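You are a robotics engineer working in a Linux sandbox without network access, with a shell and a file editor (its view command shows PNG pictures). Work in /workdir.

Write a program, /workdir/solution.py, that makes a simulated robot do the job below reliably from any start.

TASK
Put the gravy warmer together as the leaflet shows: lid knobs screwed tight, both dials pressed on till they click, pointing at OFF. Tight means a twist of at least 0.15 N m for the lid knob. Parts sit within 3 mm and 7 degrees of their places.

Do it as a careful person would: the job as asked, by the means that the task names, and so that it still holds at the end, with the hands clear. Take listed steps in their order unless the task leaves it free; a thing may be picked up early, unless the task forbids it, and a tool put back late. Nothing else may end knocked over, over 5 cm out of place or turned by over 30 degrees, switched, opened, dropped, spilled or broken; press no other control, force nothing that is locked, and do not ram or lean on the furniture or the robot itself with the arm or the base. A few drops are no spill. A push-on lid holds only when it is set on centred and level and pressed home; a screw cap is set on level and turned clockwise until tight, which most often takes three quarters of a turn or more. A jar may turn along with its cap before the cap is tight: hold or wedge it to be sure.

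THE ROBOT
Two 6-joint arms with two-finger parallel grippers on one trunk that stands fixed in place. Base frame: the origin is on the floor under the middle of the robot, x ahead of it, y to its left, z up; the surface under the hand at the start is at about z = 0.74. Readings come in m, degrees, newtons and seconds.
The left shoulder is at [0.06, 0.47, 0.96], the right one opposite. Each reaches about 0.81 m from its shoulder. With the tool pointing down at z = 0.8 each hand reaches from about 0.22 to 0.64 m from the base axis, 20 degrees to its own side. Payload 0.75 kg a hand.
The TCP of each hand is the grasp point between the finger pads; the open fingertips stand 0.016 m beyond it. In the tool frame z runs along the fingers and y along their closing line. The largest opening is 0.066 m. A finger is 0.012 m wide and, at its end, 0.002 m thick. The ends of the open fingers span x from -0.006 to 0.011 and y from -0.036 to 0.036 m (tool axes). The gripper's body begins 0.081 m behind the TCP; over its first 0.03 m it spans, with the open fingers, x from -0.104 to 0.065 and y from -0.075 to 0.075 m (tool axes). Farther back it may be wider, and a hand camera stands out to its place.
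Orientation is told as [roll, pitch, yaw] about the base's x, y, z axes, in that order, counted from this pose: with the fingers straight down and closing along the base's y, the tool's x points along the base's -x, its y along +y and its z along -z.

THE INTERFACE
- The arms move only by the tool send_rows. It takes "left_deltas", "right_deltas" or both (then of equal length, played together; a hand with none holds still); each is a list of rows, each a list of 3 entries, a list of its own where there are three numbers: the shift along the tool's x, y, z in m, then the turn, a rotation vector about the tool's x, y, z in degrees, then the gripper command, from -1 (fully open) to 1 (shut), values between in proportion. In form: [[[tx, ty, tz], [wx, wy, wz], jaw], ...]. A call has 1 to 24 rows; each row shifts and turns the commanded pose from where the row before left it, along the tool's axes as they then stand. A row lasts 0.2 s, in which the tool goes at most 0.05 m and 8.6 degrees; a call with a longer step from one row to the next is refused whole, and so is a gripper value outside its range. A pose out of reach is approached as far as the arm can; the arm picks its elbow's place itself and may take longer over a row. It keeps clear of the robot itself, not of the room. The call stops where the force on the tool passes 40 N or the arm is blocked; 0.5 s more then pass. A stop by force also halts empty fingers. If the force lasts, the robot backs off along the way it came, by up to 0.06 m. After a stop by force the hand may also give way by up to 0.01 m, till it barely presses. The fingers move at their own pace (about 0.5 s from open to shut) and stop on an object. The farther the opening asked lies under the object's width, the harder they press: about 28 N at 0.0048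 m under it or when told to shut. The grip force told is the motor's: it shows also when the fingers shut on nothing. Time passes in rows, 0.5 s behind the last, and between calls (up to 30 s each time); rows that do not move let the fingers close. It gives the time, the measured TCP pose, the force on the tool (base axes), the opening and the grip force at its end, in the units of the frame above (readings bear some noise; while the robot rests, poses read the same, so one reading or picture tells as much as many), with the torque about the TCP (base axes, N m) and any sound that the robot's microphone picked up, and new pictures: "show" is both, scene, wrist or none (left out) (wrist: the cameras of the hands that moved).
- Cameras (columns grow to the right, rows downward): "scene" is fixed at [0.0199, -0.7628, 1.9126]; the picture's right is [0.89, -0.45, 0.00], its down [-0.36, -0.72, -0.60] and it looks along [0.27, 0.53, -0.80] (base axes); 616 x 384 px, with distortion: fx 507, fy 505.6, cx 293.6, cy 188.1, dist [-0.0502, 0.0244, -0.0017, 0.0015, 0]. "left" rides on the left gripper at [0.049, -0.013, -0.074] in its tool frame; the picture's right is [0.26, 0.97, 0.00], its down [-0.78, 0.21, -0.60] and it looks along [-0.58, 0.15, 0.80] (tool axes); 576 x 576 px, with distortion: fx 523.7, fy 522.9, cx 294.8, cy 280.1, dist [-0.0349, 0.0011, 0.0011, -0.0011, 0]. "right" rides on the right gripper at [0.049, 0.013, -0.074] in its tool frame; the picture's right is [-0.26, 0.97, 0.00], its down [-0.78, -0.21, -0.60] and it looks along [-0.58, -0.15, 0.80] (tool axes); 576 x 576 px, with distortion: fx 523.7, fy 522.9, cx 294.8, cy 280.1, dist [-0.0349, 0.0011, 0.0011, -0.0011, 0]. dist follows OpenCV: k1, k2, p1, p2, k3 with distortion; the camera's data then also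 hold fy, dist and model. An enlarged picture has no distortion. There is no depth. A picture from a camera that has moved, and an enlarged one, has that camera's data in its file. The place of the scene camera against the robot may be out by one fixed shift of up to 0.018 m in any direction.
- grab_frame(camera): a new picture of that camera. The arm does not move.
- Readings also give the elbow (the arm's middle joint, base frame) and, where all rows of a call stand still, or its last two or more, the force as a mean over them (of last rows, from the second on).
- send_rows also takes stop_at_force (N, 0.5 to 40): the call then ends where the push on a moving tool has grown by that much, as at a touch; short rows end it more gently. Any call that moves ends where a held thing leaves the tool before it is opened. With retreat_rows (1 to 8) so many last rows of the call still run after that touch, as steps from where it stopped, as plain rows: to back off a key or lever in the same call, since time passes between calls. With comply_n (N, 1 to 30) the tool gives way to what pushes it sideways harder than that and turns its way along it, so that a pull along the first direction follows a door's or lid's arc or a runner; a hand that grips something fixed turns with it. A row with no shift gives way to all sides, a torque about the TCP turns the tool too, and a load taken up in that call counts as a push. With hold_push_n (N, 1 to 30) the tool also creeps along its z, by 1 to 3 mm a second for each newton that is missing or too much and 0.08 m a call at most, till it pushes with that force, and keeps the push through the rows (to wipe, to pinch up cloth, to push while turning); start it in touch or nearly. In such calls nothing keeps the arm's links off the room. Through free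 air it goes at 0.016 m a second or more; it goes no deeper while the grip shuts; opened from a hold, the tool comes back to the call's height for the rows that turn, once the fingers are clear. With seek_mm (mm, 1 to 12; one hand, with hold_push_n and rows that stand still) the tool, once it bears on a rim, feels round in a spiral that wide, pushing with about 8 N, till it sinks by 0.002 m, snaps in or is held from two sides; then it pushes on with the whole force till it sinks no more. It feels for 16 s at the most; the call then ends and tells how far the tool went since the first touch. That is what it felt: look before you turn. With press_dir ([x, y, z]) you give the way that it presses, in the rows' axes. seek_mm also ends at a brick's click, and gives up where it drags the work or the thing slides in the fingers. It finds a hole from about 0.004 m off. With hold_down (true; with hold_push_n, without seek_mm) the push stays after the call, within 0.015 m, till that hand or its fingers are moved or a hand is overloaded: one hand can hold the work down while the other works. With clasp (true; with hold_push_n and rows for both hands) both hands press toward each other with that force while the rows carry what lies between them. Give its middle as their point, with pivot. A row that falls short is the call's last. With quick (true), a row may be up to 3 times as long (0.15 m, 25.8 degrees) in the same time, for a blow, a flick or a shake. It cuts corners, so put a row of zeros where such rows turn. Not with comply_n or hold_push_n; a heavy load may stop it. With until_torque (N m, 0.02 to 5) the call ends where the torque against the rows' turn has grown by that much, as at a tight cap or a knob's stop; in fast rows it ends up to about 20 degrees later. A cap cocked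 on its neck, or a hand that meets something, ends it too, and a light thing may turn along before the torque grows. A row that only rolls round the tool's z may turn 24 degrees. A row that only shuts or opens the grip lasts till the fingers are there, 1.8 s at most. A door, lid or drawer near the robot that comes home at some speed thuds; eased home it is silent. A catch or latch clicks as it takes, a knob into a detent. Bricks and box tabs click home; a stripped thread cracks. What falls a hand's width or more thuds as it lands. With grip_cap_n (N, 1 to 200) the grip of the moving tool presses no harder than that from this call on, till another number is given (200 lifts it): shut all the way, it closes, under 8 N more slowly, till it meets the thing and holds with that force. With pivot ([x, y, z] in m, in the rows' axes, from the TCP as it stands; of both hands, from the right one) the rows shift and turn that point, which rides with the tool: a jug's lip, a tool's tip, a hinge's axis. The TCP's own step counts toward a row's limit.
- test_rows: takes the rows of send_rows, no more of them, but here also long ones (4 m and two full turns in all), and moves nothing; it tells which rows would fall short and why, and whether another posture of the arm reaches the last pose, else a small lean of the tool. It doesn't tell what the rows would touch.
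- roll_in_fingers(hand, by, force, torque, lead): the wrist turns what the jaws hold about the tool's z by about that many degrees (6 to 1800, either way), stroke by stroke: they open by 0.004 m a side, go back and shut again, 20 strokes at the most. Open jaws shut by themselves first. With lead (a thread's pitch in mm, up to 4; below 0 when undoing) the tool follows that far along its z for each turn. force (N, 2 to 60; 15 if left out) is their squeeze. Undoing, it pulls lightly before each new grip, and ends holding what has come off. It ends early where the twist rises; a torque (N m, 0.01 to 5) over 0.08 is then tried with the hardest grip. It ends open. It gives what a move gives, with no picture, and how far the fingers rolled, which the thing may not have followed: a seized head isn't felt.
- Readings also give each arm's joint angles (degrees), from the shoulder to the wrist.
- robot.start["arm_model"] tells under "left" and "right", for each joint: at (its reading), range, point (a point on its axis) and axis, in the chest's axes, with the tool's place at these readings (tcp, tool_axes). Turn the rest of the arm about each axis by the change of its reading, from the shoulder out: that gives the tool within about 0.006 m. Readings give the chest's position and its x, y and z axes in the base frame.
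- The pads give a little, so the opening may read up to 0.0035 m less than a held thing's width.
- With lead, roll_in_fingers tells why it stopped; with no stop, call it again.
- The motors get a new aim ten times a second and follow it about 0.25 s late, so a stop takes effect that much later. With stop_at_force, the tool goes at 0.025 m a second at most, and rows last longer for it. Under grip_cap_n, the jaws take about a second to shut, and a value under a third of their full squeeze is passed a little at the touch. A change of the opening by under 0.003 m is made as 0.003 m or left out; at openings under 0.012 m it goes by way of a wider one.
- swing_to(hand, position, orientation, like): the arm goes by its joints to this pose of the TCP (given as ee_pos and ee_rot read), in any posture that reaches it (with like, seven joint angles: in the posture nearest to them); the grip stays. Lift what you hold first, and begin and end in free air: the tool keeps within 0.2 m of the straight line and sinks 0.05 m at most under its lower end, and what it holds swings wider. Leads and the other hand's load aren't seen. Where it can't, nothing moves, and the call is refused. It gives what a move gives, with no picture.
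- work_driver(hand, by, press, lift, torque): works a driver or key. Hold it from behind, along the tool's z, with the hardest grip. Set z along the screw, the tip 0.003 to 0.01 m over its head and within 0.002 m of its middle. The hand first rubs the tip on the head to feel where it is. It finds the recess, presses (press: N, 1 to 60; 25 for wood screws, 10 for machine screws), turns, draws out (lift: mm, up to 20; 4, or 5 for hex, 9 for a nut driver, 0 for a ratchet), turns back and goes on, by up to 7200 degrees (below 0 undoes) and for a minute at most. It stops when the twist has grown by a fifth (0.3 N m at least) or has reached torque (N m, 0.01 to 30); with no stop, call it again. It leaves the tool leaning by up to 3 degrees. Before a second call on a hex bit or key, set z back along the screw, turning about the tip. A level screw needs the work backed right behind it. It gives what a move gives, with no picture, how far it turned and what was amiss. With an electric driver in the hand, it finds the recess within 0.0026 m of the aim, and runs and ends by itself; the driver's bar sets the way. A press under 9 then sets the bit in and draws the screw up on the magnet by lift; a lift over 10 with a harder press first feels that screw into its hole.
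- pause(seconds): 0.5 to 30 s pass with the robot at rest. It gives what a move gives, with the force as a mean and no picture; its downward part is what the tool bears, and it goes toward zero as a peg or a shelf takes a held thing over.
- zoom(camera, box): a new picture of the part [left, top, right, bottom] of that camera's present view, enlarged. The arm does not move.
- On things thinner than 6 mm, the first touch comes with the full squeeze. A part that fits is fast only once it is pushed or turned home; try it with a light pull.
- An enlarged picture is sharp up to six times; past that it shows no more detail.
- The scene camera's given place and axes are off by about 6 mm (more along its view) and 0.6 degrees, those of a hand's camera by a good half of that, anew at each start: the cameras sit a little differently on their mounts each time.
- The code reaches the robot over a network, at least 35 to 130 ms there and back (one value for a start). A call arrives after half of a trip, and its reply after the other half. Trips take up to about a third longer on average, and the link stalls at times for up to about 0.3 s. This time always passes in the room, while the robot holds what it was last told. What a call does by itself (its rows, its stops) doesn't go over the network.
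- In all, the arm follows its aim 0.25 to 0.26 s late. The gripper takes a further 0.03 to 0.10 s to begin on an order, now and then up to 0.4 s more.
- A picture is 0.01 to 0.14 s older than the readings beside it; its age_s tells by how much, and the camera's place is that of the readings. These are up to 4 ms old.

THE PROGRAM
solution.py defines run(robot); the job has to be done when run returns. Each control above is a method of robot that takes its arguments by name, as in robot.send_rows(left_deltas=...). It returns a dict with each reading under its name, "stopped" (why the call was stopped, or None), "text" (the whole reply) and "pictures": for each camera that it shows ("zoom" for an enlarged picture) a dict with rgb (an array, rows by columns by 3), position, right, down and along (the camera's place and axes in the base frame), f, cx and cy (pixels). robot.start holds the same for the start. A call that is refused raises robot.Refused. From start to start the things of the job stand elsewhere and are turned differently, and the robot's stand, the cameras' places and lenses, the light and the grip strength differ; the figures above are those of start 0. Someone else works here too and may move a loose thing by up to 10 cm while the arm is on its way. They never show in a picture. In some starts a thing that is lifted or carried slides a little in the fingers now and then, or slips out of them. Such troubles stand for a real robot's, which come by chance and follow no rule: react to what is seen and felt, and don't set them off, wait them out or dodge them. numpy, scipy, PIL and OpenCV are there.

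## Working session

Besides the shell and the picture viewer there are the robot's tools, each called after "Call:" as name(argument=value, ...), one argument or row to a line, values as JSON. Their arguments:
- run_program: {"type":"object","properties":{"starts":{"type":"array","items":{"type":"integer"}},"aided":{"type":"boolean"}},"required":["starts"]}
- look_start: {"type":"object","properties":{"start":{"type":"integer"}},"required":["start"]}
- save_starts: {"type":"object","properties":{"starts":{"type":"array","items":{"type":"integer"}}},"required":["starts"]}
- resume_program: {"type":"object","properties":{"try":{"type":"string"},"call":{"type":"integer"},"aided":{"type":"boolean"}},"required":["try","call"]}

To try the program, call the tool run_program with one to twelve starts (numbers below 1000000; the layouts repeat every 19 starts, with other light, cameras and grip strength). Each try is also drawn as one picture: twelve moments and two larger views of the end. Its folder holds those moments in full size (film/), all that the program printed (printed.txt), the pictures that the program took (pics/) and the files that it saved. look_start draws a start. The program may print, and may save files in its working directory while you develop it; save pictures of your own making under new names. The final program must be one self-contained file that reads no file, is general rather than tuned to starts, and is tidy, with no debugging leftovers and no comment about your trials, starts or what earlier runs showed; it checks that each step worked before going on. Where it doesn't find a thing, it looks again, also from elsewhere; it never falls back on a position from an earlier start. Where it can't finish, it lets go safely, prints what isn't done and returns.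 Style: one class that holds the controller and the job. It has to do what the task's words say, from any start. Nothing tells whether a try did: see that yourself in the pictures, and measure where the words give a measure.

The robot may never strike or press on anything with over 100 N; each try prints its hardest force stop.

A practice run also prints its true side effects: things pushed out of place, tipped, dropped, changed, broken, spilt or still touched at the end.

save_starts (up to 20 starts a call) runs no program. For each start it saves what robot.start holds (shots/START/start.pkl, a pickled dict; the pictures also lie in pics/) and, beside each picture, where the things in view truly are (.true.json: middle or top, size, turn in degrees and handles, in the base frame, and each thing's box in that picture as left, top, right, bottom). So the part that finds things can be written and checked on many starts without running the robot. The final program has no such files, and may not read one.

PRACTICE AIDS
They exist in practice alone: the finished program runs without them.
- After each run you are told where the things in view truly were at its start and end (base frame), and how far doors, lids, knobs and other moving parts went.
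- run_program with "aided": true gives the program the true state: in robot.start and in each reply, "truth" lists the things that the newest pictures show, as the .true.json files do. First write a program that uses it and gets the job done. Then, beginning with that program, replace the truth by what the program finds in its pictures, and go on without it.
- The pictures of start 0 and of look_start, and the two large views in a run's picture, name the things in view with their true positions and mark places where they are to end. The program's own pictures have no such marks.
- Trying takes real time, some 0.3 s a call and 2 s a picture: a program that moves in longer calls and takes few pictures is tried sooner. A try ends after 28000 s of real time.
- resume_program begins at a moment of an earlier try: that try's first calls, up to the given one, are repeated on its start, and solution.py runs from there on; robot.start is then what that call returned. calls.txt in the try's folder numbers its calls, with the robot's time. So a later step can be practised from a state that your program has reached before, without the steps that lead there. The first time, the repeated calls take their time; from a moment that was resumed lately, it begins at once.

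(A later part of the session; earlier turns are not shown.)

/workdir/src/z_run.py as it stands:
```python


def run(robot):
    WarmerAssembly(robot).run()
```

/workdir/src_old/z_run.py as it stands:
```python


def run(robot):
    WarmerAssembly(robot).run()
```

```bash
cd /workdir && cat dev/build.sh && ls src dev runs | head -100 && wc -l src/*.py
```

```text
#!/bin/bash
cd /workdir
if [ -z "$1" ]; then cat src/[a-y]_*.py src/z_run.py > solution.py; else cat src/[a-y]_*.py dev/dbg.py "$@" > solution.py; fi
cat src/[a-y]_*.py dev/dbg.py > dev/sol.py
python3 -m py_compile solution.py && date
dev:
a1.py
a2.py
a3.py
a4.py
a5.py
a6.py
a7.py
a8.py
a9.py
build.sh
chk.py
dbg.py
drops.sh
dry.py
dry.sh
e1.py
e2.py
e3.py
ed.py
k1.py
last.py
lay.py
lg
main.py
mont.py
near.py
off.py
p1.py
p2.py
p3.py
p4.py
p5.py
p6.py
p7.py
p8.py
plot.py
poses.pkl
q.py
r1.pkl
r1.py
r2.py
r3.py
s1.py
s2.py
s3.py
s4.py
s5.py
s6.py
s7.py
show.py
slides.py
slides2.py
sol.py
t1.py
t2.py
t3.py
t4.py
t5.py
t6.py
t7.py
t8.py
v_base.py
w1.py
w2.py
w3.py
w4.py
w5.py
w6.py
x1.py
x2.py
x3.py
x4.py
x_base.py
y1.py
y2.py
y3.py
y4.py
y5.py
y6.py
yblock.py
ycal.py
ycfg.py
ydrop.py
ylid.py
yreach.py
z1.py
z2.py

runs:
002_start4
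003_start4
004_start4
005_start12
005_start4
005_start9
006_start11
007_start1
007_start5
008_start1
  213 src/a_geometry.py
  252 src/b_vision.py
  180 src/c_things.py
  280 src/d_motion.py
  280 src/e_looking.py
  236 src/f_handling.py
  299 src/g_job.py
    4 src/z_run.py
 1744 total
```

```bash
cd /workdir && cat src/a_geometry.py src/b_vision.py src/c_things.py
```

```text
"""Puts the gravy warmer together in the leaflet's order: dials, crocks, lids, collars, knobs.

Lengths are millimetres, angles degrees, and a pose is a 4 x 4 matrix. Everything is found with the
hand cameras by fitting edge models; the warmer's top is the landmark that calibrates both arms.
"""
from contextlib import suppress
from itertools import product
from types import SimpleNamespace as Record

import cv2
import numpy as np
from scipy import ndimage
from scipy.spatial.transform import Rotation

# ---------------------------------------------------------------- geometry

UP = np.array([0.0, 0.0, 1.0])
norm = np.linalg.norm


def unit(v):
    return v / np.maximum(norm(v, axis=-1, keepdims=True), 1e-12)


def wrap(angle):
    return (angle + 180.0) % 360.0 - 180.0


def heading(v):
    return np.degrees(np.arctan2(v[1], v[0]))


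def angle_between(a, b):
    return np.degrees(np.arccos(np.clip(unit(a) @ unit(b), -1, 1)))


def shift(x=0.0, y=0.0, z=0.0):
    pose = np.eye(4)
    pose[:3, 3] = x, y, z
    return pose


def turn(x=0.0, y=0.0, z=0.0):
    """The pose that turns by the rotation vector (x, y, z)."""
    pose = np.eye(4)
    pose[:3, :3] = cv2.Rodrigues(np.radians([float(x), float(y), float(z)]))[0]
    return pose


def twist(v):
    """The pose of a six-vector: rotation vector, then shift."""
    return placed(turn(*v[:3]), v[3:])


def untwist(pose):
    return np.r_[np.degrees(Rotation.from_matrix(pose[:3, :3]).as_rotvec()), pose[:3, 3]]


def placed(pose, point):
    """The same orientation at another point."""
    pose = pose.copy()
    pose[:3, 3] = point
    return pose


def inverse(pose):
    out = np.eye(4)
    out[:3, :3] = pose[:3, :3].T
    out[:3, 3] = -pose[:3, 3] @ pose[:3, :3]
    return out


def apply(pose, points):
    return np.asarray(points) @ pose[:3, :3].T + pose[:3, 3]


def apply_each(poses, points):
    return points @ poses[:, :3, :3].transpose(0, 2, 1) + poses[:, None, :3, 3]


def tilt(pose):
    return angle_between(pose[:3, 2], UP)


def blend(a, b, share):
    """The pose part way along the straight line from a to b."""
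    return a @ twist(untwist(inverse(a) @ b) * share)


def aligned(pose, axis):
    """The pose, tipped about its origin the shortest way until its z lies along the axis."""
    hinge = np.cross(pose[:3, 2], axis)
    hinge = unit(hinge) if norm(hinge) > 1e-9 else pose[:3, 0]
    return placed(turn(*hinge * angle_between(pose[:3, 2], axis)) @ pose, pose[:3, 3])


def eased(rows):
    """Shares of a way that start and end gently, with steps no longer than one part in so many rows."""
    shares = np.linspace(0, 1, max(2, int(np.ceil(rows * 1.5))) + 1)[1:]
    return shares ** 2 * (3 - 2 * shares)


def jacobian(function, at, step=1e-2):
    base = function(at)
    return np.array([(function(at + d) - base) / step for d in np.eye(len(at)) * step]).T


# ---------------------------------------------------------------- arm and hand

UPPER_ARM, FOREARM, HAND = (59.6, 0.0, 300.0), 300.0, 199.7
JOINT_LOW = np.array([-120.0, -60.0, 30.0, -150.0, 14.0, -168.0])
JOINT_HIGH = np.array([120.0, 67.0, 150.0, 150.0, 120.0, 168.0])
JOINT_STIFFNESS = np.array([2.8, 4.3, 6.3, 1.0, 2.4, 1.0])      # N m per degree
CART_HALF = np.array([180.0, 900.0, 825.0])                     # the robot's body, about the base's origin
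OPENING = 66.0
FINGERTIPS = np.array([2.1, 0.0, 16.1])
FINGERS_DOWN = np.diag([-1.0, 1.0, -1.0, 1.0])

# One finger in the tool frame, y counted outward from its gripping face.
FINGER_OUTLINE = np.array([[14.6, 19.7, -23.2], [7.06, 1.7, 16.1], [7.06, 0, 16.1], [-2.9, 0, 16.1], [-30.5, 7.6, -60]])
FINGER_SOLIDS = (
    np.array([[7.06, 0, 16.1], [7.06, 1.7, 16.1], [-2.9, 0, 16.1], [-2.9, 1.7, 16.1], [17.9, 5.6, -40],
              [17.9, 27.4, -40], [-30.5, 7.6, -60], [-30.5, 30, -60], [18, 7.6, -60], [18, 30, -60]]),
    np.array([[x, y, z] for y in (6.0, 25.0) for x, z in ((18, -38), (26, -46), (29, -53), (28, -61), (12, -61))]))

# The rest of the hand as boxes (x, y and z ranges): rail, camera, cable housing, motor.
HAND_BOXES = (((-18, 24), (-75, 75), (-100, -62)), ((40, 66), (-28, 28), (-98, -72)),
              ((-104, -18), (-25, 25), (-125, -81)), ((-32, 32), (-36, 36), (-230, -100)))


def links(arm, q):
    """The frames at the six joints and the tool's pose."""
    waist = shift(*arm.shoulder) @ turn(z=q[0])
    shoulder = waist @ turn(y=q[1])
    elbow = shoulder @ shift(*UPPER_ARM) @ turn(y=q[2])
    forearm = elbow @ shift(z=FOREARM) @ turn(z=q[3])
    wrist = forearm @ turn(y=q[4])
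    flange = wrist @ turn(z=q[5])
    return waist, shoulder, elbow, forearm, wrist, flange, flange @ shift(z=HAND)


def forward(arm, q):
    return links(arm, q)[-1]


def joints_for(arm, poses):
    """The joint angles that give tool poses, elbow up and wrist bent down; beyond its reach the arm points there."""
    x, y, z = np.moveaxis(poses[..., :3, 3] - HAND * poses[..., :3, 2] - arm.shoulder, -1, 0)
    reach, upper = np.clip(np.sqrt(x * x + y * y + z * z), 100, 604), norm(UPPER_ARM)
    crank = np.arctan2(UPPER_ARM[0], UPPER_ARM[2])
    rise = np.arccos((reach ** 2 + upper ** 2 - FOREARM ** 2) / (2 * reach * upper))
    bend = np.arccos((reach ** 2 - upper ** 2 - FOREARM ** 2) / (2 * upper * FOREARM))
    waist, shoulder, elbow = np.arctan2(y, x), np.arctan2(np.hypot(x, y), z) - rise - crank, bend + crank
    m = Rotation.from_euler('zy', -np.stack([waist, shoulder + elbow], -1)).as_matrix() @ poses[..., :3, :3]
    return np.degrees(np.stack([waist, shoulder, elbow, np.arctan2(m[..., 1, 2], m[..., 0, 2]),
                                np.arccos(np.clip(m[..., 2, 2], -1, 1)), np.arctan2(m[..., 2, 1], -m[..., 2, 0])], -1))


def rows_between(arm, start, end):
    """How many rows it takes at least to move all joints evenly from some angles to others."""
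    poses = [forward(arm, q) for q in np.linspace(start, end, 6)]
    steps = np.array([untwist(inverse(a) @ b) for a, b in zip(poses, poses[1:])])
    return max(norm(steps[:, :3], axis=1).sum() / 7.5, norm(steps[:, 3:], axis=1).sum() / 42, abs(end - start).max() / 9)


def motion_per_joint(arm, q, point):
    """Columns: how the tool turns and a point on it shifts for one degree of each joint."""
    frames = links(arm, q)[:6]
    axes = np.array([f[:3, k] for f, k in zip(frames, (2, 1, 1, 2, 1, 2))])
    levers = point - np.array([f[:3, 3] for f in frames])
    return np.r_[axes.T, np.radians(np.cross(axes, levers)).T]


def friction_band(q):
    """How far each joint's command leads its reading: the middle of the band in which it sticks, and half its width."""
    angles = np.radians([q[1] + 11.2, q[1] + q[2], q[3], q[4]])
    (upper, fore, roll, pitch), (_, fore_cos, roll_cos, pitch_cos) = np.sin(angles), np.cos(angles)
    load = 0.82 * upper + 0.5 * fore + 0.1 * (fore * pitch_cos + fore_cos * pitch * roll_cos)
    droop = fore_cos * pitch + fore * pitch_cos * roll_cos
    return (np.array([0.0, -0.45 - load, -0.33, 0.8 * fore * pitch * roll, -0.03 - 0.4 * droop, 0.0]),
            np.array([0.13, 0.15 + load, 0.5, 0.18, 0.2, 0.22]))


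def hand_pose(azimuth, lean, point=(0, 0, 0)):
    """The tool with a level closing line, its fingers leaning from straight down toward the azimuth."""
    return shift(*point) @ turn(z=azimuth) @ turn(y=-lean) @ FINGERS_DOWN


def backed(tool):
    """The pose from which the hand closes in on a grasp, and to which it draws back."""
    return shift(z=18) @ tool @ shift(z=-38)


def finger_points(points, side, width):
    return (points + [0, width / 2, 0]) * [1, side, 1]


def hand_points(width):
    """Points spread over the hand at this opening."""
    finger = np.array([[x, y, 16.1 - up] for up in (0, 6, 14, 26, 40, 56, 76)
                       for x in (-2.9 - 0.36 * up, 7.1 + 0.2 * up) for y in (0.1 * up, min(30, 1.7 + 0.46 * up))])
    boxes = [list(product(*[np.linspace(low, high, (high - low) // 28 + 2) for low, high in box])) for box in HAND_BOXES]
    return np.vstack([finger_points(finger, side, width) for side in (1, -1)] + boxes)


def strain(q):
    """The cost of postures near the joints' limits or with a stretched elbow; infinite beyond the limits."""
    room = np.minimum(q - JOINT_LOW, JOINT_HIGH - q) / [15, 12, 15, 50, 20, 20]
    stretch = np.tan(np.radians(101 - np.clip(q[..., 2], 20, 101))) ** 2
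    cost = 3 * (np.maximum(0, 1 - room) ** 2).sum(-1) + 0.8 * stretch + (q[..., 5] / 200) ** 2
    return np.where(room.min(-1) > 0.1, cost, np.inf)


# ---------------------------------------------------------------- pictures and edge models
# An edge model is an array with one row for each sample: a point, then the edge's direction there.

FRAME = 576
DIRECTIONS = 12


def polyline(corners, spacing):
    rows = []
    for a, b in zip(np.asarray(corners[:-1], float), np.asarray(corners[1:], float)):
        count = max(1, round(norm(b - a) / spacing))
        shares = (np.arange(count)[:, None] + 0.5) / count
        rows.append(np.c_[a + shares * (b - a), np.tile(unit(b - a), (count, 1))])
    return np.vstack(rows)


def circle(radius, z, count):
    a = (np.arange(count) + 0.5) * 2 * np.pi / count
    return np.c_[radius * np.cos(a), radius * np.sin(a), np.full(count, z), -np.sin(a), np.cos(a), np.zeros(count)]


def moved(pose, edges):
    return np.c_[apply(pose, edges[:, :3]), edges[:, 3:] @ pose[:3, :3].T]


def to_pixels(view, local):
    return local[..., :2] / np.maximum(local[..., 2:], 3.0) * view.focal + view.centre


def project(view, points):
    return to_pixels(view, apply(inverse(view.pose), points))


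def on_plane(view, pixels, point, normal=UP):
    """Where the rays through pixels meet a plane."""
    rays = np.insert((np.asarray(pixels, float) - view.centre) / view.focal, 2, 1.0, axis=-1) @ view.pose[:3, :3].T
    eye = view.pose[:3, 3]
    return eye + rays * ((point - eye) @ normal / (rays @ normal))[..., None]


def sample(image, pixels):
    pixels = np.asarray(pixels, np.float32)
    grid = pixels if pixels.ndim == 3 else pixels[None]
    values = cv2.remap(image, grid, None, cv2.INTER_LINEAR)
    return values if pixels.ndim == 3 else values[0]


def hull_mask(view, points):
    mask = np.zeros(view.rgb.shape[:2], np.uint8)
    cv2.fillConvexPoly(mask, cv2.convexHull(np.clip(project(view, points), -2e4, 2e4).round().astype(np.int32)), 1)
    return mask


def prepare_edges(view):
    """Adds the colour gradients and, for each edge direction, the distance to the nearest such edge in pixel thirds."""
    smooth = cv2.GaussianBlur(np.sqrt(view.rgb.astype(np.float32) + 4), (0, 0), 1.1)
    dx, dy = cv2.Sobel(smooth, -1, 1, 0) / 8, cv2.Sobel(smooth, -1, 0, 1) / 8
    xx, yy, xy = (dx * dx).sum(2), (dy * dy).sum(2), (dx * dy).sum(2)
    strength = np.sqrt(np.hypot(xx - yy, 2 * xy))
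    normal = np.arctan2(2 * xy, xx - yy) / 2
    view.gradient = np.dstack([xx - yy, 2 * xy]) * view.clear[..., None]
    view.faint = max(0.045, 3.0 * np.percentile(strength[::3, ::3], 35))
    grid = np.dstack(np.meshgrid(*map(np.arange, strength.shape[::-1])))
    step = np.dstack([np.cos(normal), np.sin(normal)])
    ridge = (strength >= sample(strength, grid + step)) & (strength >= sample(strength, grid - step))
    flank = np.minimum(sample(strength, grid + 3 * step), sample(strength, grid - 3 * step))
    ridge &= (strength - flank > view.faint) & (view.clear > 0)
    count, labels, stats, _ = cv2.connectedComponentsWithStats(ridge.astype(np.uint8))
    ridge &= stats[labels, cv2.CC_STAT_AREA] >= 7
    bins = normal * DIRECTIONS / np.pi
    layers = (ridge & (abs((bins - k + DIRECTIONS / 2) % DIRECTIONS - DIRECTIONS / 2) < 1.3) for k in range(DIRECTIONS))
    view.distance = np.array([cv2.convertScaleAbs(cv2.distanceTransform(np.uint8(~layer), cv2.DIST_L2, 3).clip(0, 85), alpha=3)
                              for layer in layers])
    return view


def seen_edges(view, pose, edges):
    """Of a posed edge model: the samples in clear view, their pixels, normals and pixel shifts per twist."""
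    local, edges = inverse(view.pose) @ pose, edges if len(edges) else circle(1, 0, 1)
    points = apply(local, edges[:, :3])
    pixels = to_pixels(view, points)
    along = unit(to_pixels(view, points + 0.01 * edges[:, 3:] @ local[:3, :3].T) - pixels)
    moves = np.concatenate([np.radians(np.cross(np.eye(3)[:, None], edges[None, :, :3])),
                            np.repeat(np.eye(3)[:, None], len(edges), axis=1)]) @ local[:3, :3].T
    slopes = (to_pixels(view, points + 0.01 * moves) - pixels) * 100
    clear = (sample(view.clear, pixels) > 0) & (points[:, 2] > 10)
    return Record(pixels=pixels, normals=along[:, ::-1] * [-1, 1], slopes=slopes, clear=clear)


def search_pose(view, model, pose, spread, rng, tries=2500):
    """Coarse to fine random search for the pose at which a model lies on the picture's edges.

    model(eye) gives the edges seen from a point of its own frame; spread is the covariance of the twist.
    """
    edges = model(apply(inverse(pose), view.pose[:3, 3]))
    seen = seen_edges(view, pose, edges)
    if seen.clear.sum() < 12:
        return pose
    across = np.einsum('kni,ni->nk', seen.slopes, seen.normals)[seen.clear]
    effect, prior = across.T @ across / len(across), np.linalg.inv(spread)
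    extent = np.sqrt(np.trace(effect @ spread))
    near = np.flatnonzero((abs(seen.pixels - FRAME / 2) < FRAME / 2 + extent).all(1))
    near = near[::max(1, round(len(near) / 140))]
    points = edges[near, :3].astype(np.float32)
    bins = np.round(np.arctan2(*seen.normals[near].T[::-1]) * DIRECTIONS / np.pi).astype(int) % DIRECTIONS
    local = (inverse(view.pose) @ pose).astype(np.float32)
    best, step, blur = np.zeros((1, 6)), spread * 1.5, max(2.0, 0.55 * extent)
    while True:
        noise = rng.standard_normal((tries, 6)) @ np.linalg.cholesky(step).T
        twists = np.r_[best, best[rng.integers(len(best), size=tries)] + noise]
        turns = local[:3, :3] @ Rotation.from_rotvec(np.radians(twists[:, :3])).as_matrix().astype(np.float32)
        cloud = points @ turns.transpose(0, 2, 1) + apply(local, twists[:, None, 3:].astype(np.float32))
        u, v = np.clip(to_pixels(view, cloud) + 0.5, 0, FRAME - 1).astype(np.int32).transpose(2, 0, 1)
        close = np.where(view.clear[v, u] > 0, np.maximum(0, 1 - view.distance[bins, v, u] / np.float32(4.8 * blur)), 0.25)
        score = close.sum(1) / max(12, seen.clear[near].sum()) - 0.004 * np.einsum('ni,ij,nj->n', twists, prior, twists)
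        best = twists[np.argsort(-score)[:24]]
        if blur < 1.3:
            return pose @ twist(best[0])
        step, blur, tries = np.linalg.inv(prior + effect * 9 / blur ** 2), blur * 0.66, 700


def edge_offsets(view, seen, reach):
    """For each sample, the offset along its normal to the nearest edge of its direction (nan where there is none)."""
    steps = np.arange(-reach - 1, reach + 1.1, 0.5)
    gradient = sample(view.gradient, seen.pixels[:, None] + steps[:, None] * seen.normals[:, None])
    nx, ny = seen.normals.T[..., None]
< truncated lines 340-383 >
...(z, low, high, cell):
    """The cells' places of a map of the level plane z."""
    return np.dstack(np.meshgrid(np.arange(low[0], high[0], cell), np.arange(low[1], high[1], cell), [z]))


def rectangles(value, weight, places, half, step):
    """Poses of rectangles that are lower in value than their surround, on a weighted map from above; best first."""
    cell, found = places[0, 1, 0] - places[0, 0, 0], []
    layers = np.dstack([value * weight, weight]).astype(np.float32)
    size, (a, b) = value.shape[::-1], np.round(half[:2] / cell).astype(int)
    for yaw in range(0, 180, step):
        warp = cv2.getRotationMatrix2D((size[0] / 2, size[1] / 2), yaw, 1)
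        turned, score = cv2.warpAffine(layers, warp, size), 0
        for axis, reach, strip in ((1, a, (3, 2 * b - 5)), (0, b, (2 * a - 5, 3))):
            strips = cv2.blur(turned, strip)
            strips[..., 0] /= np.maximum(strips[..., 1], 1e-3)
            for side in (1, -1):
                outer, inner = (np.roll(strips, side * (reach + extra), axis) for extra in (2, -2))
                contrast = (outer - inner)[..., 0] * np.minimum(outer, inner)[..., 1]
                score = score + np.sqrt(np.maximum(0, contrast))
        _, best, _, at = cv2.minMaxLoc(score)
        column, row = cv2.invertAffineTransform(warp) @ np.r_[at, 1]
        found.append((best, shift(*places[0, 0] + [column * cell, row * cell, 0]) @ turn(z=yaw)))
    return [pose for _, pose in sorted(found, key=lambda item: -item[0])]


# ---------------------------------------------------------------- solids

def box_gap(pose, half, points):
    """How far points are from a box; negative inside."""
    beyond = abs(apply(inverse(pose), points)) - half
    return norm(np.maximum(beyond, 0), axis=-1) + np.minimum(beyond.max(-1), 0)


def lathe(*profile):
    """A body of revolution about z from its (radius, height) outline, given from the bottom's middle outward."""
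    profile = np.array(profile, float)
    radius, height = profile.max(0)
    solid = np.zeros((int(height * 5) + 3, int(radius * 5) + 3), np.uint8)
    cv2.fillPoly(solid, [np.round(profile * 5 + [0, 1]).astype(np.int32)], 1)
    gaps = (ndimage.distance_transform_edt(1 - solid) - ndimage.distance_transform_edt(solid)) / 5
    return Record(profile=profile, radius=radius, height=height, middle=UP * height / 2, gaps=gaps,
                  size=np.hypot(2 * radius, height), normals=unit(np.diff(profile, axis=0))[:, ::-1] * [1, -1])


def lathe_gap(shape, points):
    """Roughly how far points in a body's own frame are from it; negative inside."""
    out, up = np.hypot(points[..., 0], points[..., 1]) * 5, points[..., 2] * 5 + 1
    column, row = np.minimum(out, shape.gaps.shape[1] - 1), np.clip(up, 0, len(shape.gaps) - 1)
    near, beyond = shape.gaps[(row + 0.5).astype(int), (column + 0.5).astype(int)], np.hypot(out - column, up - row) / 5
    return np.where(beyond > 0, np.hypot(near, beyond), near)


def cage(shape, pose, margin=0.0):
    """Points on the body, or that far round it."""
    rings = [circle(r + margin, z + np.sign(z - shape.height / 2) * margin, 12) for r, z in shape.profile]
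    return apply(pose, np.vstack(rings)[:, :3])


def screened(shape, points, eye):
    """Which points the body hides from the eye, all in its own frame."""
    rays = unit(eye - points)
    start = np.maximum(0, ((shape.middle - points) * rays).sum(1) - shape.size / 2)
    steps = start[:, None] + np.linspace(0.06, 1, 60) ** 2 * shape.size
    return (lathe_gap(shape, points[:, None] + steps[..., None] * rays[:, None]) < -0.3).any(1)


def outline(shape, eye):
    """The edge model of a body of revolution: its creases and contours as the eye sees them."""
    rows, spacing = [], min(shape.radius / 12, norm(eye - shape.middle) / 60)
    for k, ((r, z), (r_next, z_next), (out, up)) in enumerate(zip(shape.profile, shape.profile[1:], shape.normals)):
        if r > 0:
            ring = circle(r, z, int(max(20, 2 * np.pi * r / spacing)))
            facing = shape.normals[[k - 1, k]] @ [ring[:, :2] @ eye[:2] / r - r, np.full(len(ring), eye[2] - z)]
            rows.append(ring[(facing[0] * facing[1] < 0) | (shape.normals[k - 1] @ shape.normals[k] < 0.88)])
        cosine = (r + up * (z - eye[2]) / out) / (norm(eye[:2]) + 1e-9) if out > 0.05 else 2
        if abs(cosine) < 1:
            line = polyline([[r, 0, z], [r_next, 0, z_next]], min(spacing, 0.4 * r + 0.1))
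            rows += [moved(turn(z=heading(eye) + side * np.degrees(np.arccos(cosine))), line) for side in (1, -1)]
    edges = np.vstack(rows)
    return edges[~screened(shape, edges[:, :3], eye)]


# ---------------------------------------------------------------- the things of the job

TABLE, BOARD, DECK = 740.0, 752.0, 822.0        # heights of the table, a board and the warmer's top
CLUTTER = 800.0                                 # height assumed for anything else that lies on the table
WORK_AREA = (170, -700), (820, 700)
MAP_CELL = 4.0
MAP = level_grid(TABLE + 8, (-200, -840), (1480, 840), MAP_CELL)
WARMER_HALF = np.array([150.0, 97.5, 41.0])
BOARD_HALF = np.array([150.0, 110.0, 6.0])
LEAFLET_HALF = np.array([96.5, 210.0, 132.5])
PLATE_HALF = np.array([34.85, 24.85, 0.0])

# Places on the warmer's top for the red and the cream crock's side. OFF lies toward +y of a dial.
SIDES = ('red', 'cream')
WELLS = [np.array([x, 22.9, 0.0]) for x in (-75.0, 75.0)]
SHAFTS = [np.array([x, -71.0, 0.0]) for x in (-75.0, 75.0)]
PLATES = [np.array([x, -69.0, 0.0]) for x in (-75.0, 75.0)]
WELL_RADIUS, WELL_DEPTH = 56.4, 52.0
CORNERS = np.array([[-1, -1, 0], [1, -1, 0], [1, 1, 0], [-1, 1, 0], [-1, -1, 0]])
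WARMER_EDGES = np.vstack([polyline(plate + CORNERS * PLATE_HALF, 2.0) for plate in PLATES]
                         + [moved(shift(*well), circle(WELL_RADIUS, 0, 70)) for well in WELLS])

# The kinds of part in the leaflet's order. base: what it is set on; seat: its foot's height above the warmer's top when
# it is let go; sinks: how much lower it ends; entry: how far above the seat it first meets its base; grip: radius and
# height at which the fingers take it; width: of what they then hold; match: the share of its edges that has to show.
KINDS = {
    'dial': Record(base=None, seat=2.0, sinks=1.5, entry=9, grip=(0, 8.5, 3.5), width=29.5, weight=0, match=0.62, shape=lathe(
        (0, 13), (3.2, 13), (3.2, 1), (4.2, 0), (16, 0), (15, 16), (13.5, 17.5), (0, 17.5))),
    'crock': Record(base=None, seat=-47.0, sinks=5, entry=51, grip=(52, 56, 0), width=10.0, weight=3, match=0.36, shape=lathe(
        (0, 0), (52.7, 0), (54, 64.7), (60.5, 64.7), (61.2, 74.6), (60.3, 76), (56.9, 76), (55.5, 67.1), (49.4, 67.1),
        (48.1, 8.4), (44.1, 4.3), (0, 4.3))),
    'lid': Record(base='crock', seat=16.0, sinks=0, entry=11, grip=(0, 29.5, 1.5), width=5.0, weight=1, match=0.5, shape=lathe(
        (0, 10), (50, 2), (50, 0), (52.8, 0), (54, 6.1), (49.8, 7.3), (49.7, 7.1), (9, 13.5), (9, 22), (8, 23), (3, 23),
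        (3, 40.4), (2, 41.4), (0, 41.4))),
    'collar': Record(base='lid', seat=38.5, sinks=0, entry=19, grip=(0, 5, 2.5), width=26.5, weight=0, match=0.62, shape=lathe(
        (3.5, 1), (4.6, 0), (14, 0), (14, 8), (12, 10), (3.5, 10), (3.5, 1))),
    'knob': Record(base='collar', seat=52.5, sinks=4, entry=5, grip=(0, 17, 1.5), width=32.3, weight=0, match=0.55, shape=lathe(
        (0, 9), (3.2, 9), (3.2, 1), (4.2, 0), (11, 0), (11, 8), (17, 12), (17, 22), (14, 25), (0, 26))),
}
TIGHT = 0.18            # N m beyond the arm's own friction
STROKE = 130            # the longest turn in one grip; in a longer one the fingers creep down
CROCK_ROLL = 17.0       # the fingers' slant at which a crock hangs level by its wall
REGRASP = 5.0           # the cost of setting a part down on its way
LEANS = np.arange(-45, 56, 5)
STEEP_LEANS = np.arange(70, 311, 15)
SPINS = np.array([turn(z=spin) for spin in range(0, 360, 10)])
SLACK = 20.0            # how much wider than a part the fingers open for it

# How far from its known pose a part is searched for: in lean, sideways and in height.
CLOSE, NEAR, SLIPPED, FAR = (1.3, 1.8, 1.5), (2.0, 2.5, 1.5), (10.0, 4.0, 4.0), (9.0, 8.0, 7.0)

# Where the hands look from, as azimuth, radius, lean and height.
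WARMER_LOOKOUTS = ((-46, 380, 3, 1130), (-60, 380, 0, 1120), (-30, 400, 5, 1120), (-53, 300, 5, 1150), (-38, 330, 0, 1150))
TABLE_LOOKOUTS = ((-50, 200, -20, 1100), (-30, 280, -10, 1140), (-26, 440, 0, 1140), (-2, 400, -10, 1100),
                  (6, 240, -20, 1100))


def holds(part):
    """The ways to hold a part, as its pose in the tool frame, and what each costs for a poor view of its seat."""
    radius, middle, rise = KINDS[part.kind].grip
    leans = LEANS if tilt(part.pose) < 60 else np.r_[LEANS, wrap(STEEP_LEANS)]
    ways, tools = list(product(sorted({-radius, radius}), leans)), []
    for aside, lean in ways:
        height = middle + np.interp(abs(lean), (0, 55, 125, 180), (rise, rise + 1.2, -rise - 1.2, -rise))
        tools.append(shift(0, aside, height) @ turn(x=-np.sign(aside) * CROCK_ROLL) @ hand_pose(0, lean)
                     @ shift(-FINGERTIPS[0], 0, -12))
    return np.linalg.inv(tools), np.array([min(1, 0.4 * ((lean - 15) / 40) ** 2) for _, lean in ways])


def middle_of(part):
    return apply(part.pose, KINDS[part.kind].shape.middle)


def leeway(pose, point, lean, sideways, height):
    """The covariance of a round thing's twist if it may lean about one of its points, and that point may stray."""
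    def strayed(v):
        return untwist(inverse(pose) @ shift(*v[3:]) @ pose @ shift(*point) @ turn(*v[:3]) @ shift(*-point))

    slopes = jacobian(strayed, np.zeros(6))
    return slopes @ variances(lean, lean, 0.01, sideways, sideways, height) @ slopes.T


def rest_poses(kind, view, spot, ground):
    """The poses, with their leeway, in which a part seen toward a spot may lie on the ground; upright comes first."""
    shape = KINDS[kind].shape
    leans = ((0, 1), (33, 6), (90, 8), (180, 1)) if shape.radius < 30 else ((0, 1), (13, 5))
    for lean, count in leans:
        for azimuth in np.arange(count) * 360 / count:
            pose = turn(z=azimuth) @ turn(y=lean) @ shift(*-shape.middle)
            level = UP * (ground - cage(shape, pose)[:, 2].min())
            pose = shift(*on_plane(view, project(view, spot), level)) @ pose
            yield pose, leeway(pose, shape.middle, 1.5 if count == 1 else min(12, lean / 2), 3 + shape.radius / 7, 7)


def colour_logs(rgb):
    return np.moveaxis(np.log(rgb.astype(np.float32) + 6), -1, 0)


def redness(rgb):
    red, green, blue = colour_logs(rgb)
    return red - green - 0.6 * np.maximum(0, green - blue)


def wood_colours(view):
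    """Three layers: a tint that is high on wood however it is lit, a hue that is lower on a board, the clear view."""
    red, green, blue = colour_logs(cv2.GaussianBlur(view.rgb.astype(np.float32), (0, 0), 1.2))
    tint = np.maximum(0, red - blue - 2.5 * np.maximum(0, red - 2 * green + blue))
    return np.dstack([tint, (red - green) / np.maximum(red - blue, 0.1), view.clear])


def odd_spots(view, radius, z, least):
    """Places at this height where a patch of that radius stands out from the wood round it, clearest first."""
    places = level_grid(z, *WORK_AREA, radius / 5)
    flat = sample(wood_colours(view), project(view, places))
    tint, _, clear = cv2.GaussianBlur(flat, (0, 0), 1.3).transpose(2, 0, 1)
    steps = np.round(circle(7.3, 0, 12)[:, :2]).astype(int)
    ring = np.sort([np.roll(np.where(clear > 0.9, tint, 0), step, (0, 1)) for step in steps], axis=0)
    inner = cv2.dilate(tint, cv2.getStructuringElement(cv2.MORPH_ELLIPSE, (5, 5)))
    score = cv2.GaussianBlur(np.maximum(0, ring[:8] - inner).mean(0) * (clear > 0.99), (0, 0), 1.0)
    peaks = (score > least) & (score == cv2.dilate(score, np.ones((11, 11))))
    return places[peaks][np.argsort(-score[peaks])]


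def dark_plates(view):
    """Poses at which the plane of the warmer's top shows a dark rectangle of a dial plate's size, best first."""
    image = np.dstack([np.log(view.rgb.mean(2) + 10), view.clear]).astype(np.float32)
    places = level_grid(DECK, (140, -320), (820, 360), 2.0)
    flat = sample(image, project(view, places))
    return rectangles(flat[..., 0], flat[..., 1], places, PLATE_HALF, 6)[:3]


def pointer_turn(view, pose):
    """The angle from a dial's y axis to its red pointer, or None if it does not show in full."""
    angles, radii = np.arange(-180, 180, 0.5), np.arange(5, 12.1, 0.5)
    rays = np.c_[-np.sin(np.radians(angles)), np.cos(np.radians(angles)), 0 * angles]
    pixels = project(view, apply(pose, rays[:, None] * radii[:, None] + [0, 0, 17.85]))
    red, clear = redness(sample(view.rgb, pixels)), sample(view.clear, pixels) > 0
    red = (red - np.median(red)) * clear
    profile = ndimage.gaussian_filter1d(red.mean(1), 8, mode='wrap')
    off = wrap(angles - angles[profile.argmax()])[:, None]
    aside = np.radians(abs(off)) * radii
    bar = (red > 0.5 * profile.max()) & (aside < 4)
    width = np.radians(bar.sum(0) / 2) * radii
    whole = (width > 2.3) & (width < 5.5) & (clear | (aside > 3)).all(0)
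    if profile.max() < 0.25 or whole.sum() < 5:
        return None
    return angles[profile.argmax()] + np.median((bar * off).sum(0)[whole] / bar.sum(0)[whole])


def wood_from_above(view):
    return sample(wood_colours(view), project(view, MAP))


def map_table(sheets, known):
    """Finds the boards, the leaflet's stand, the table's extent and other clutter; known(points) tells what is none."""
    places, (tints, hues, clear) = MAP, np.moveaxis(np.array(sheets), -1, 0)
    unknown = ~np.array([known(row) for row in places])
    tints, seen = tints * (clear > 0.99), (clear > 0.99).any(0)
    tint = tints.max(0)
    wooden = tints > 0.55 * np.percentile(tint[seen], 85)
    hue = (hues * wooden).sum(0) / np.maximum(1, wooden.sum(0))
    wood = ndimage.binary_opening(wooden.any(0), iterations=3)
    labels = ndimage.label(wood)[0]
    areas, table = np.bincount(labels[wood]), np.zeros(wood.shape, np.uint8)
    cv2.fillConvexPoly(table, cv2.convexHull(np.argwhere(areas[labels.T] > areas.max() / 6)), 1)
    boards = [rectangles(hue, wood * (side * places[..., 1] > 0), places, BOARD_HALF, 2)[0] for side in (1, -1)]
    leaflet = rectangles(tint, table * unknown, places, LEAFLET_HALF, 3)[0]
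    leaflet = leaflet @ turn(z=180 * (leaflet[0, 0] < 0)) @ shift(-LEAFLET_HALF[0]) @ turn(y=12)
    boxes = [(board @ shift(z=-2), BOARD_HALF) for board in boards]
    boxes.append((leaflet @ shift(*LEAFLET_HALF * [1, 0, 1]), LEAFLET_HALF))
    clutter = ndimage.binary_opening(table & seen & ~wood & unknown, iterations=7)
    return Record(boxes=boxes, clutter=ndimage.distance_transform_edt(~clutter) * MAP_CELL,
                  inland=ndimage.distance_transform_edt(table) * MAP_CELL)


def read_map(layer, points):
    cells = np.clip((points[..., :2] - MAP[0, 0, :2]) / MAP_CELL + 0.5, 0, len(layer) - 1).astype(int)
    return layer[cells[..., 1], cells[..., 0]]
```

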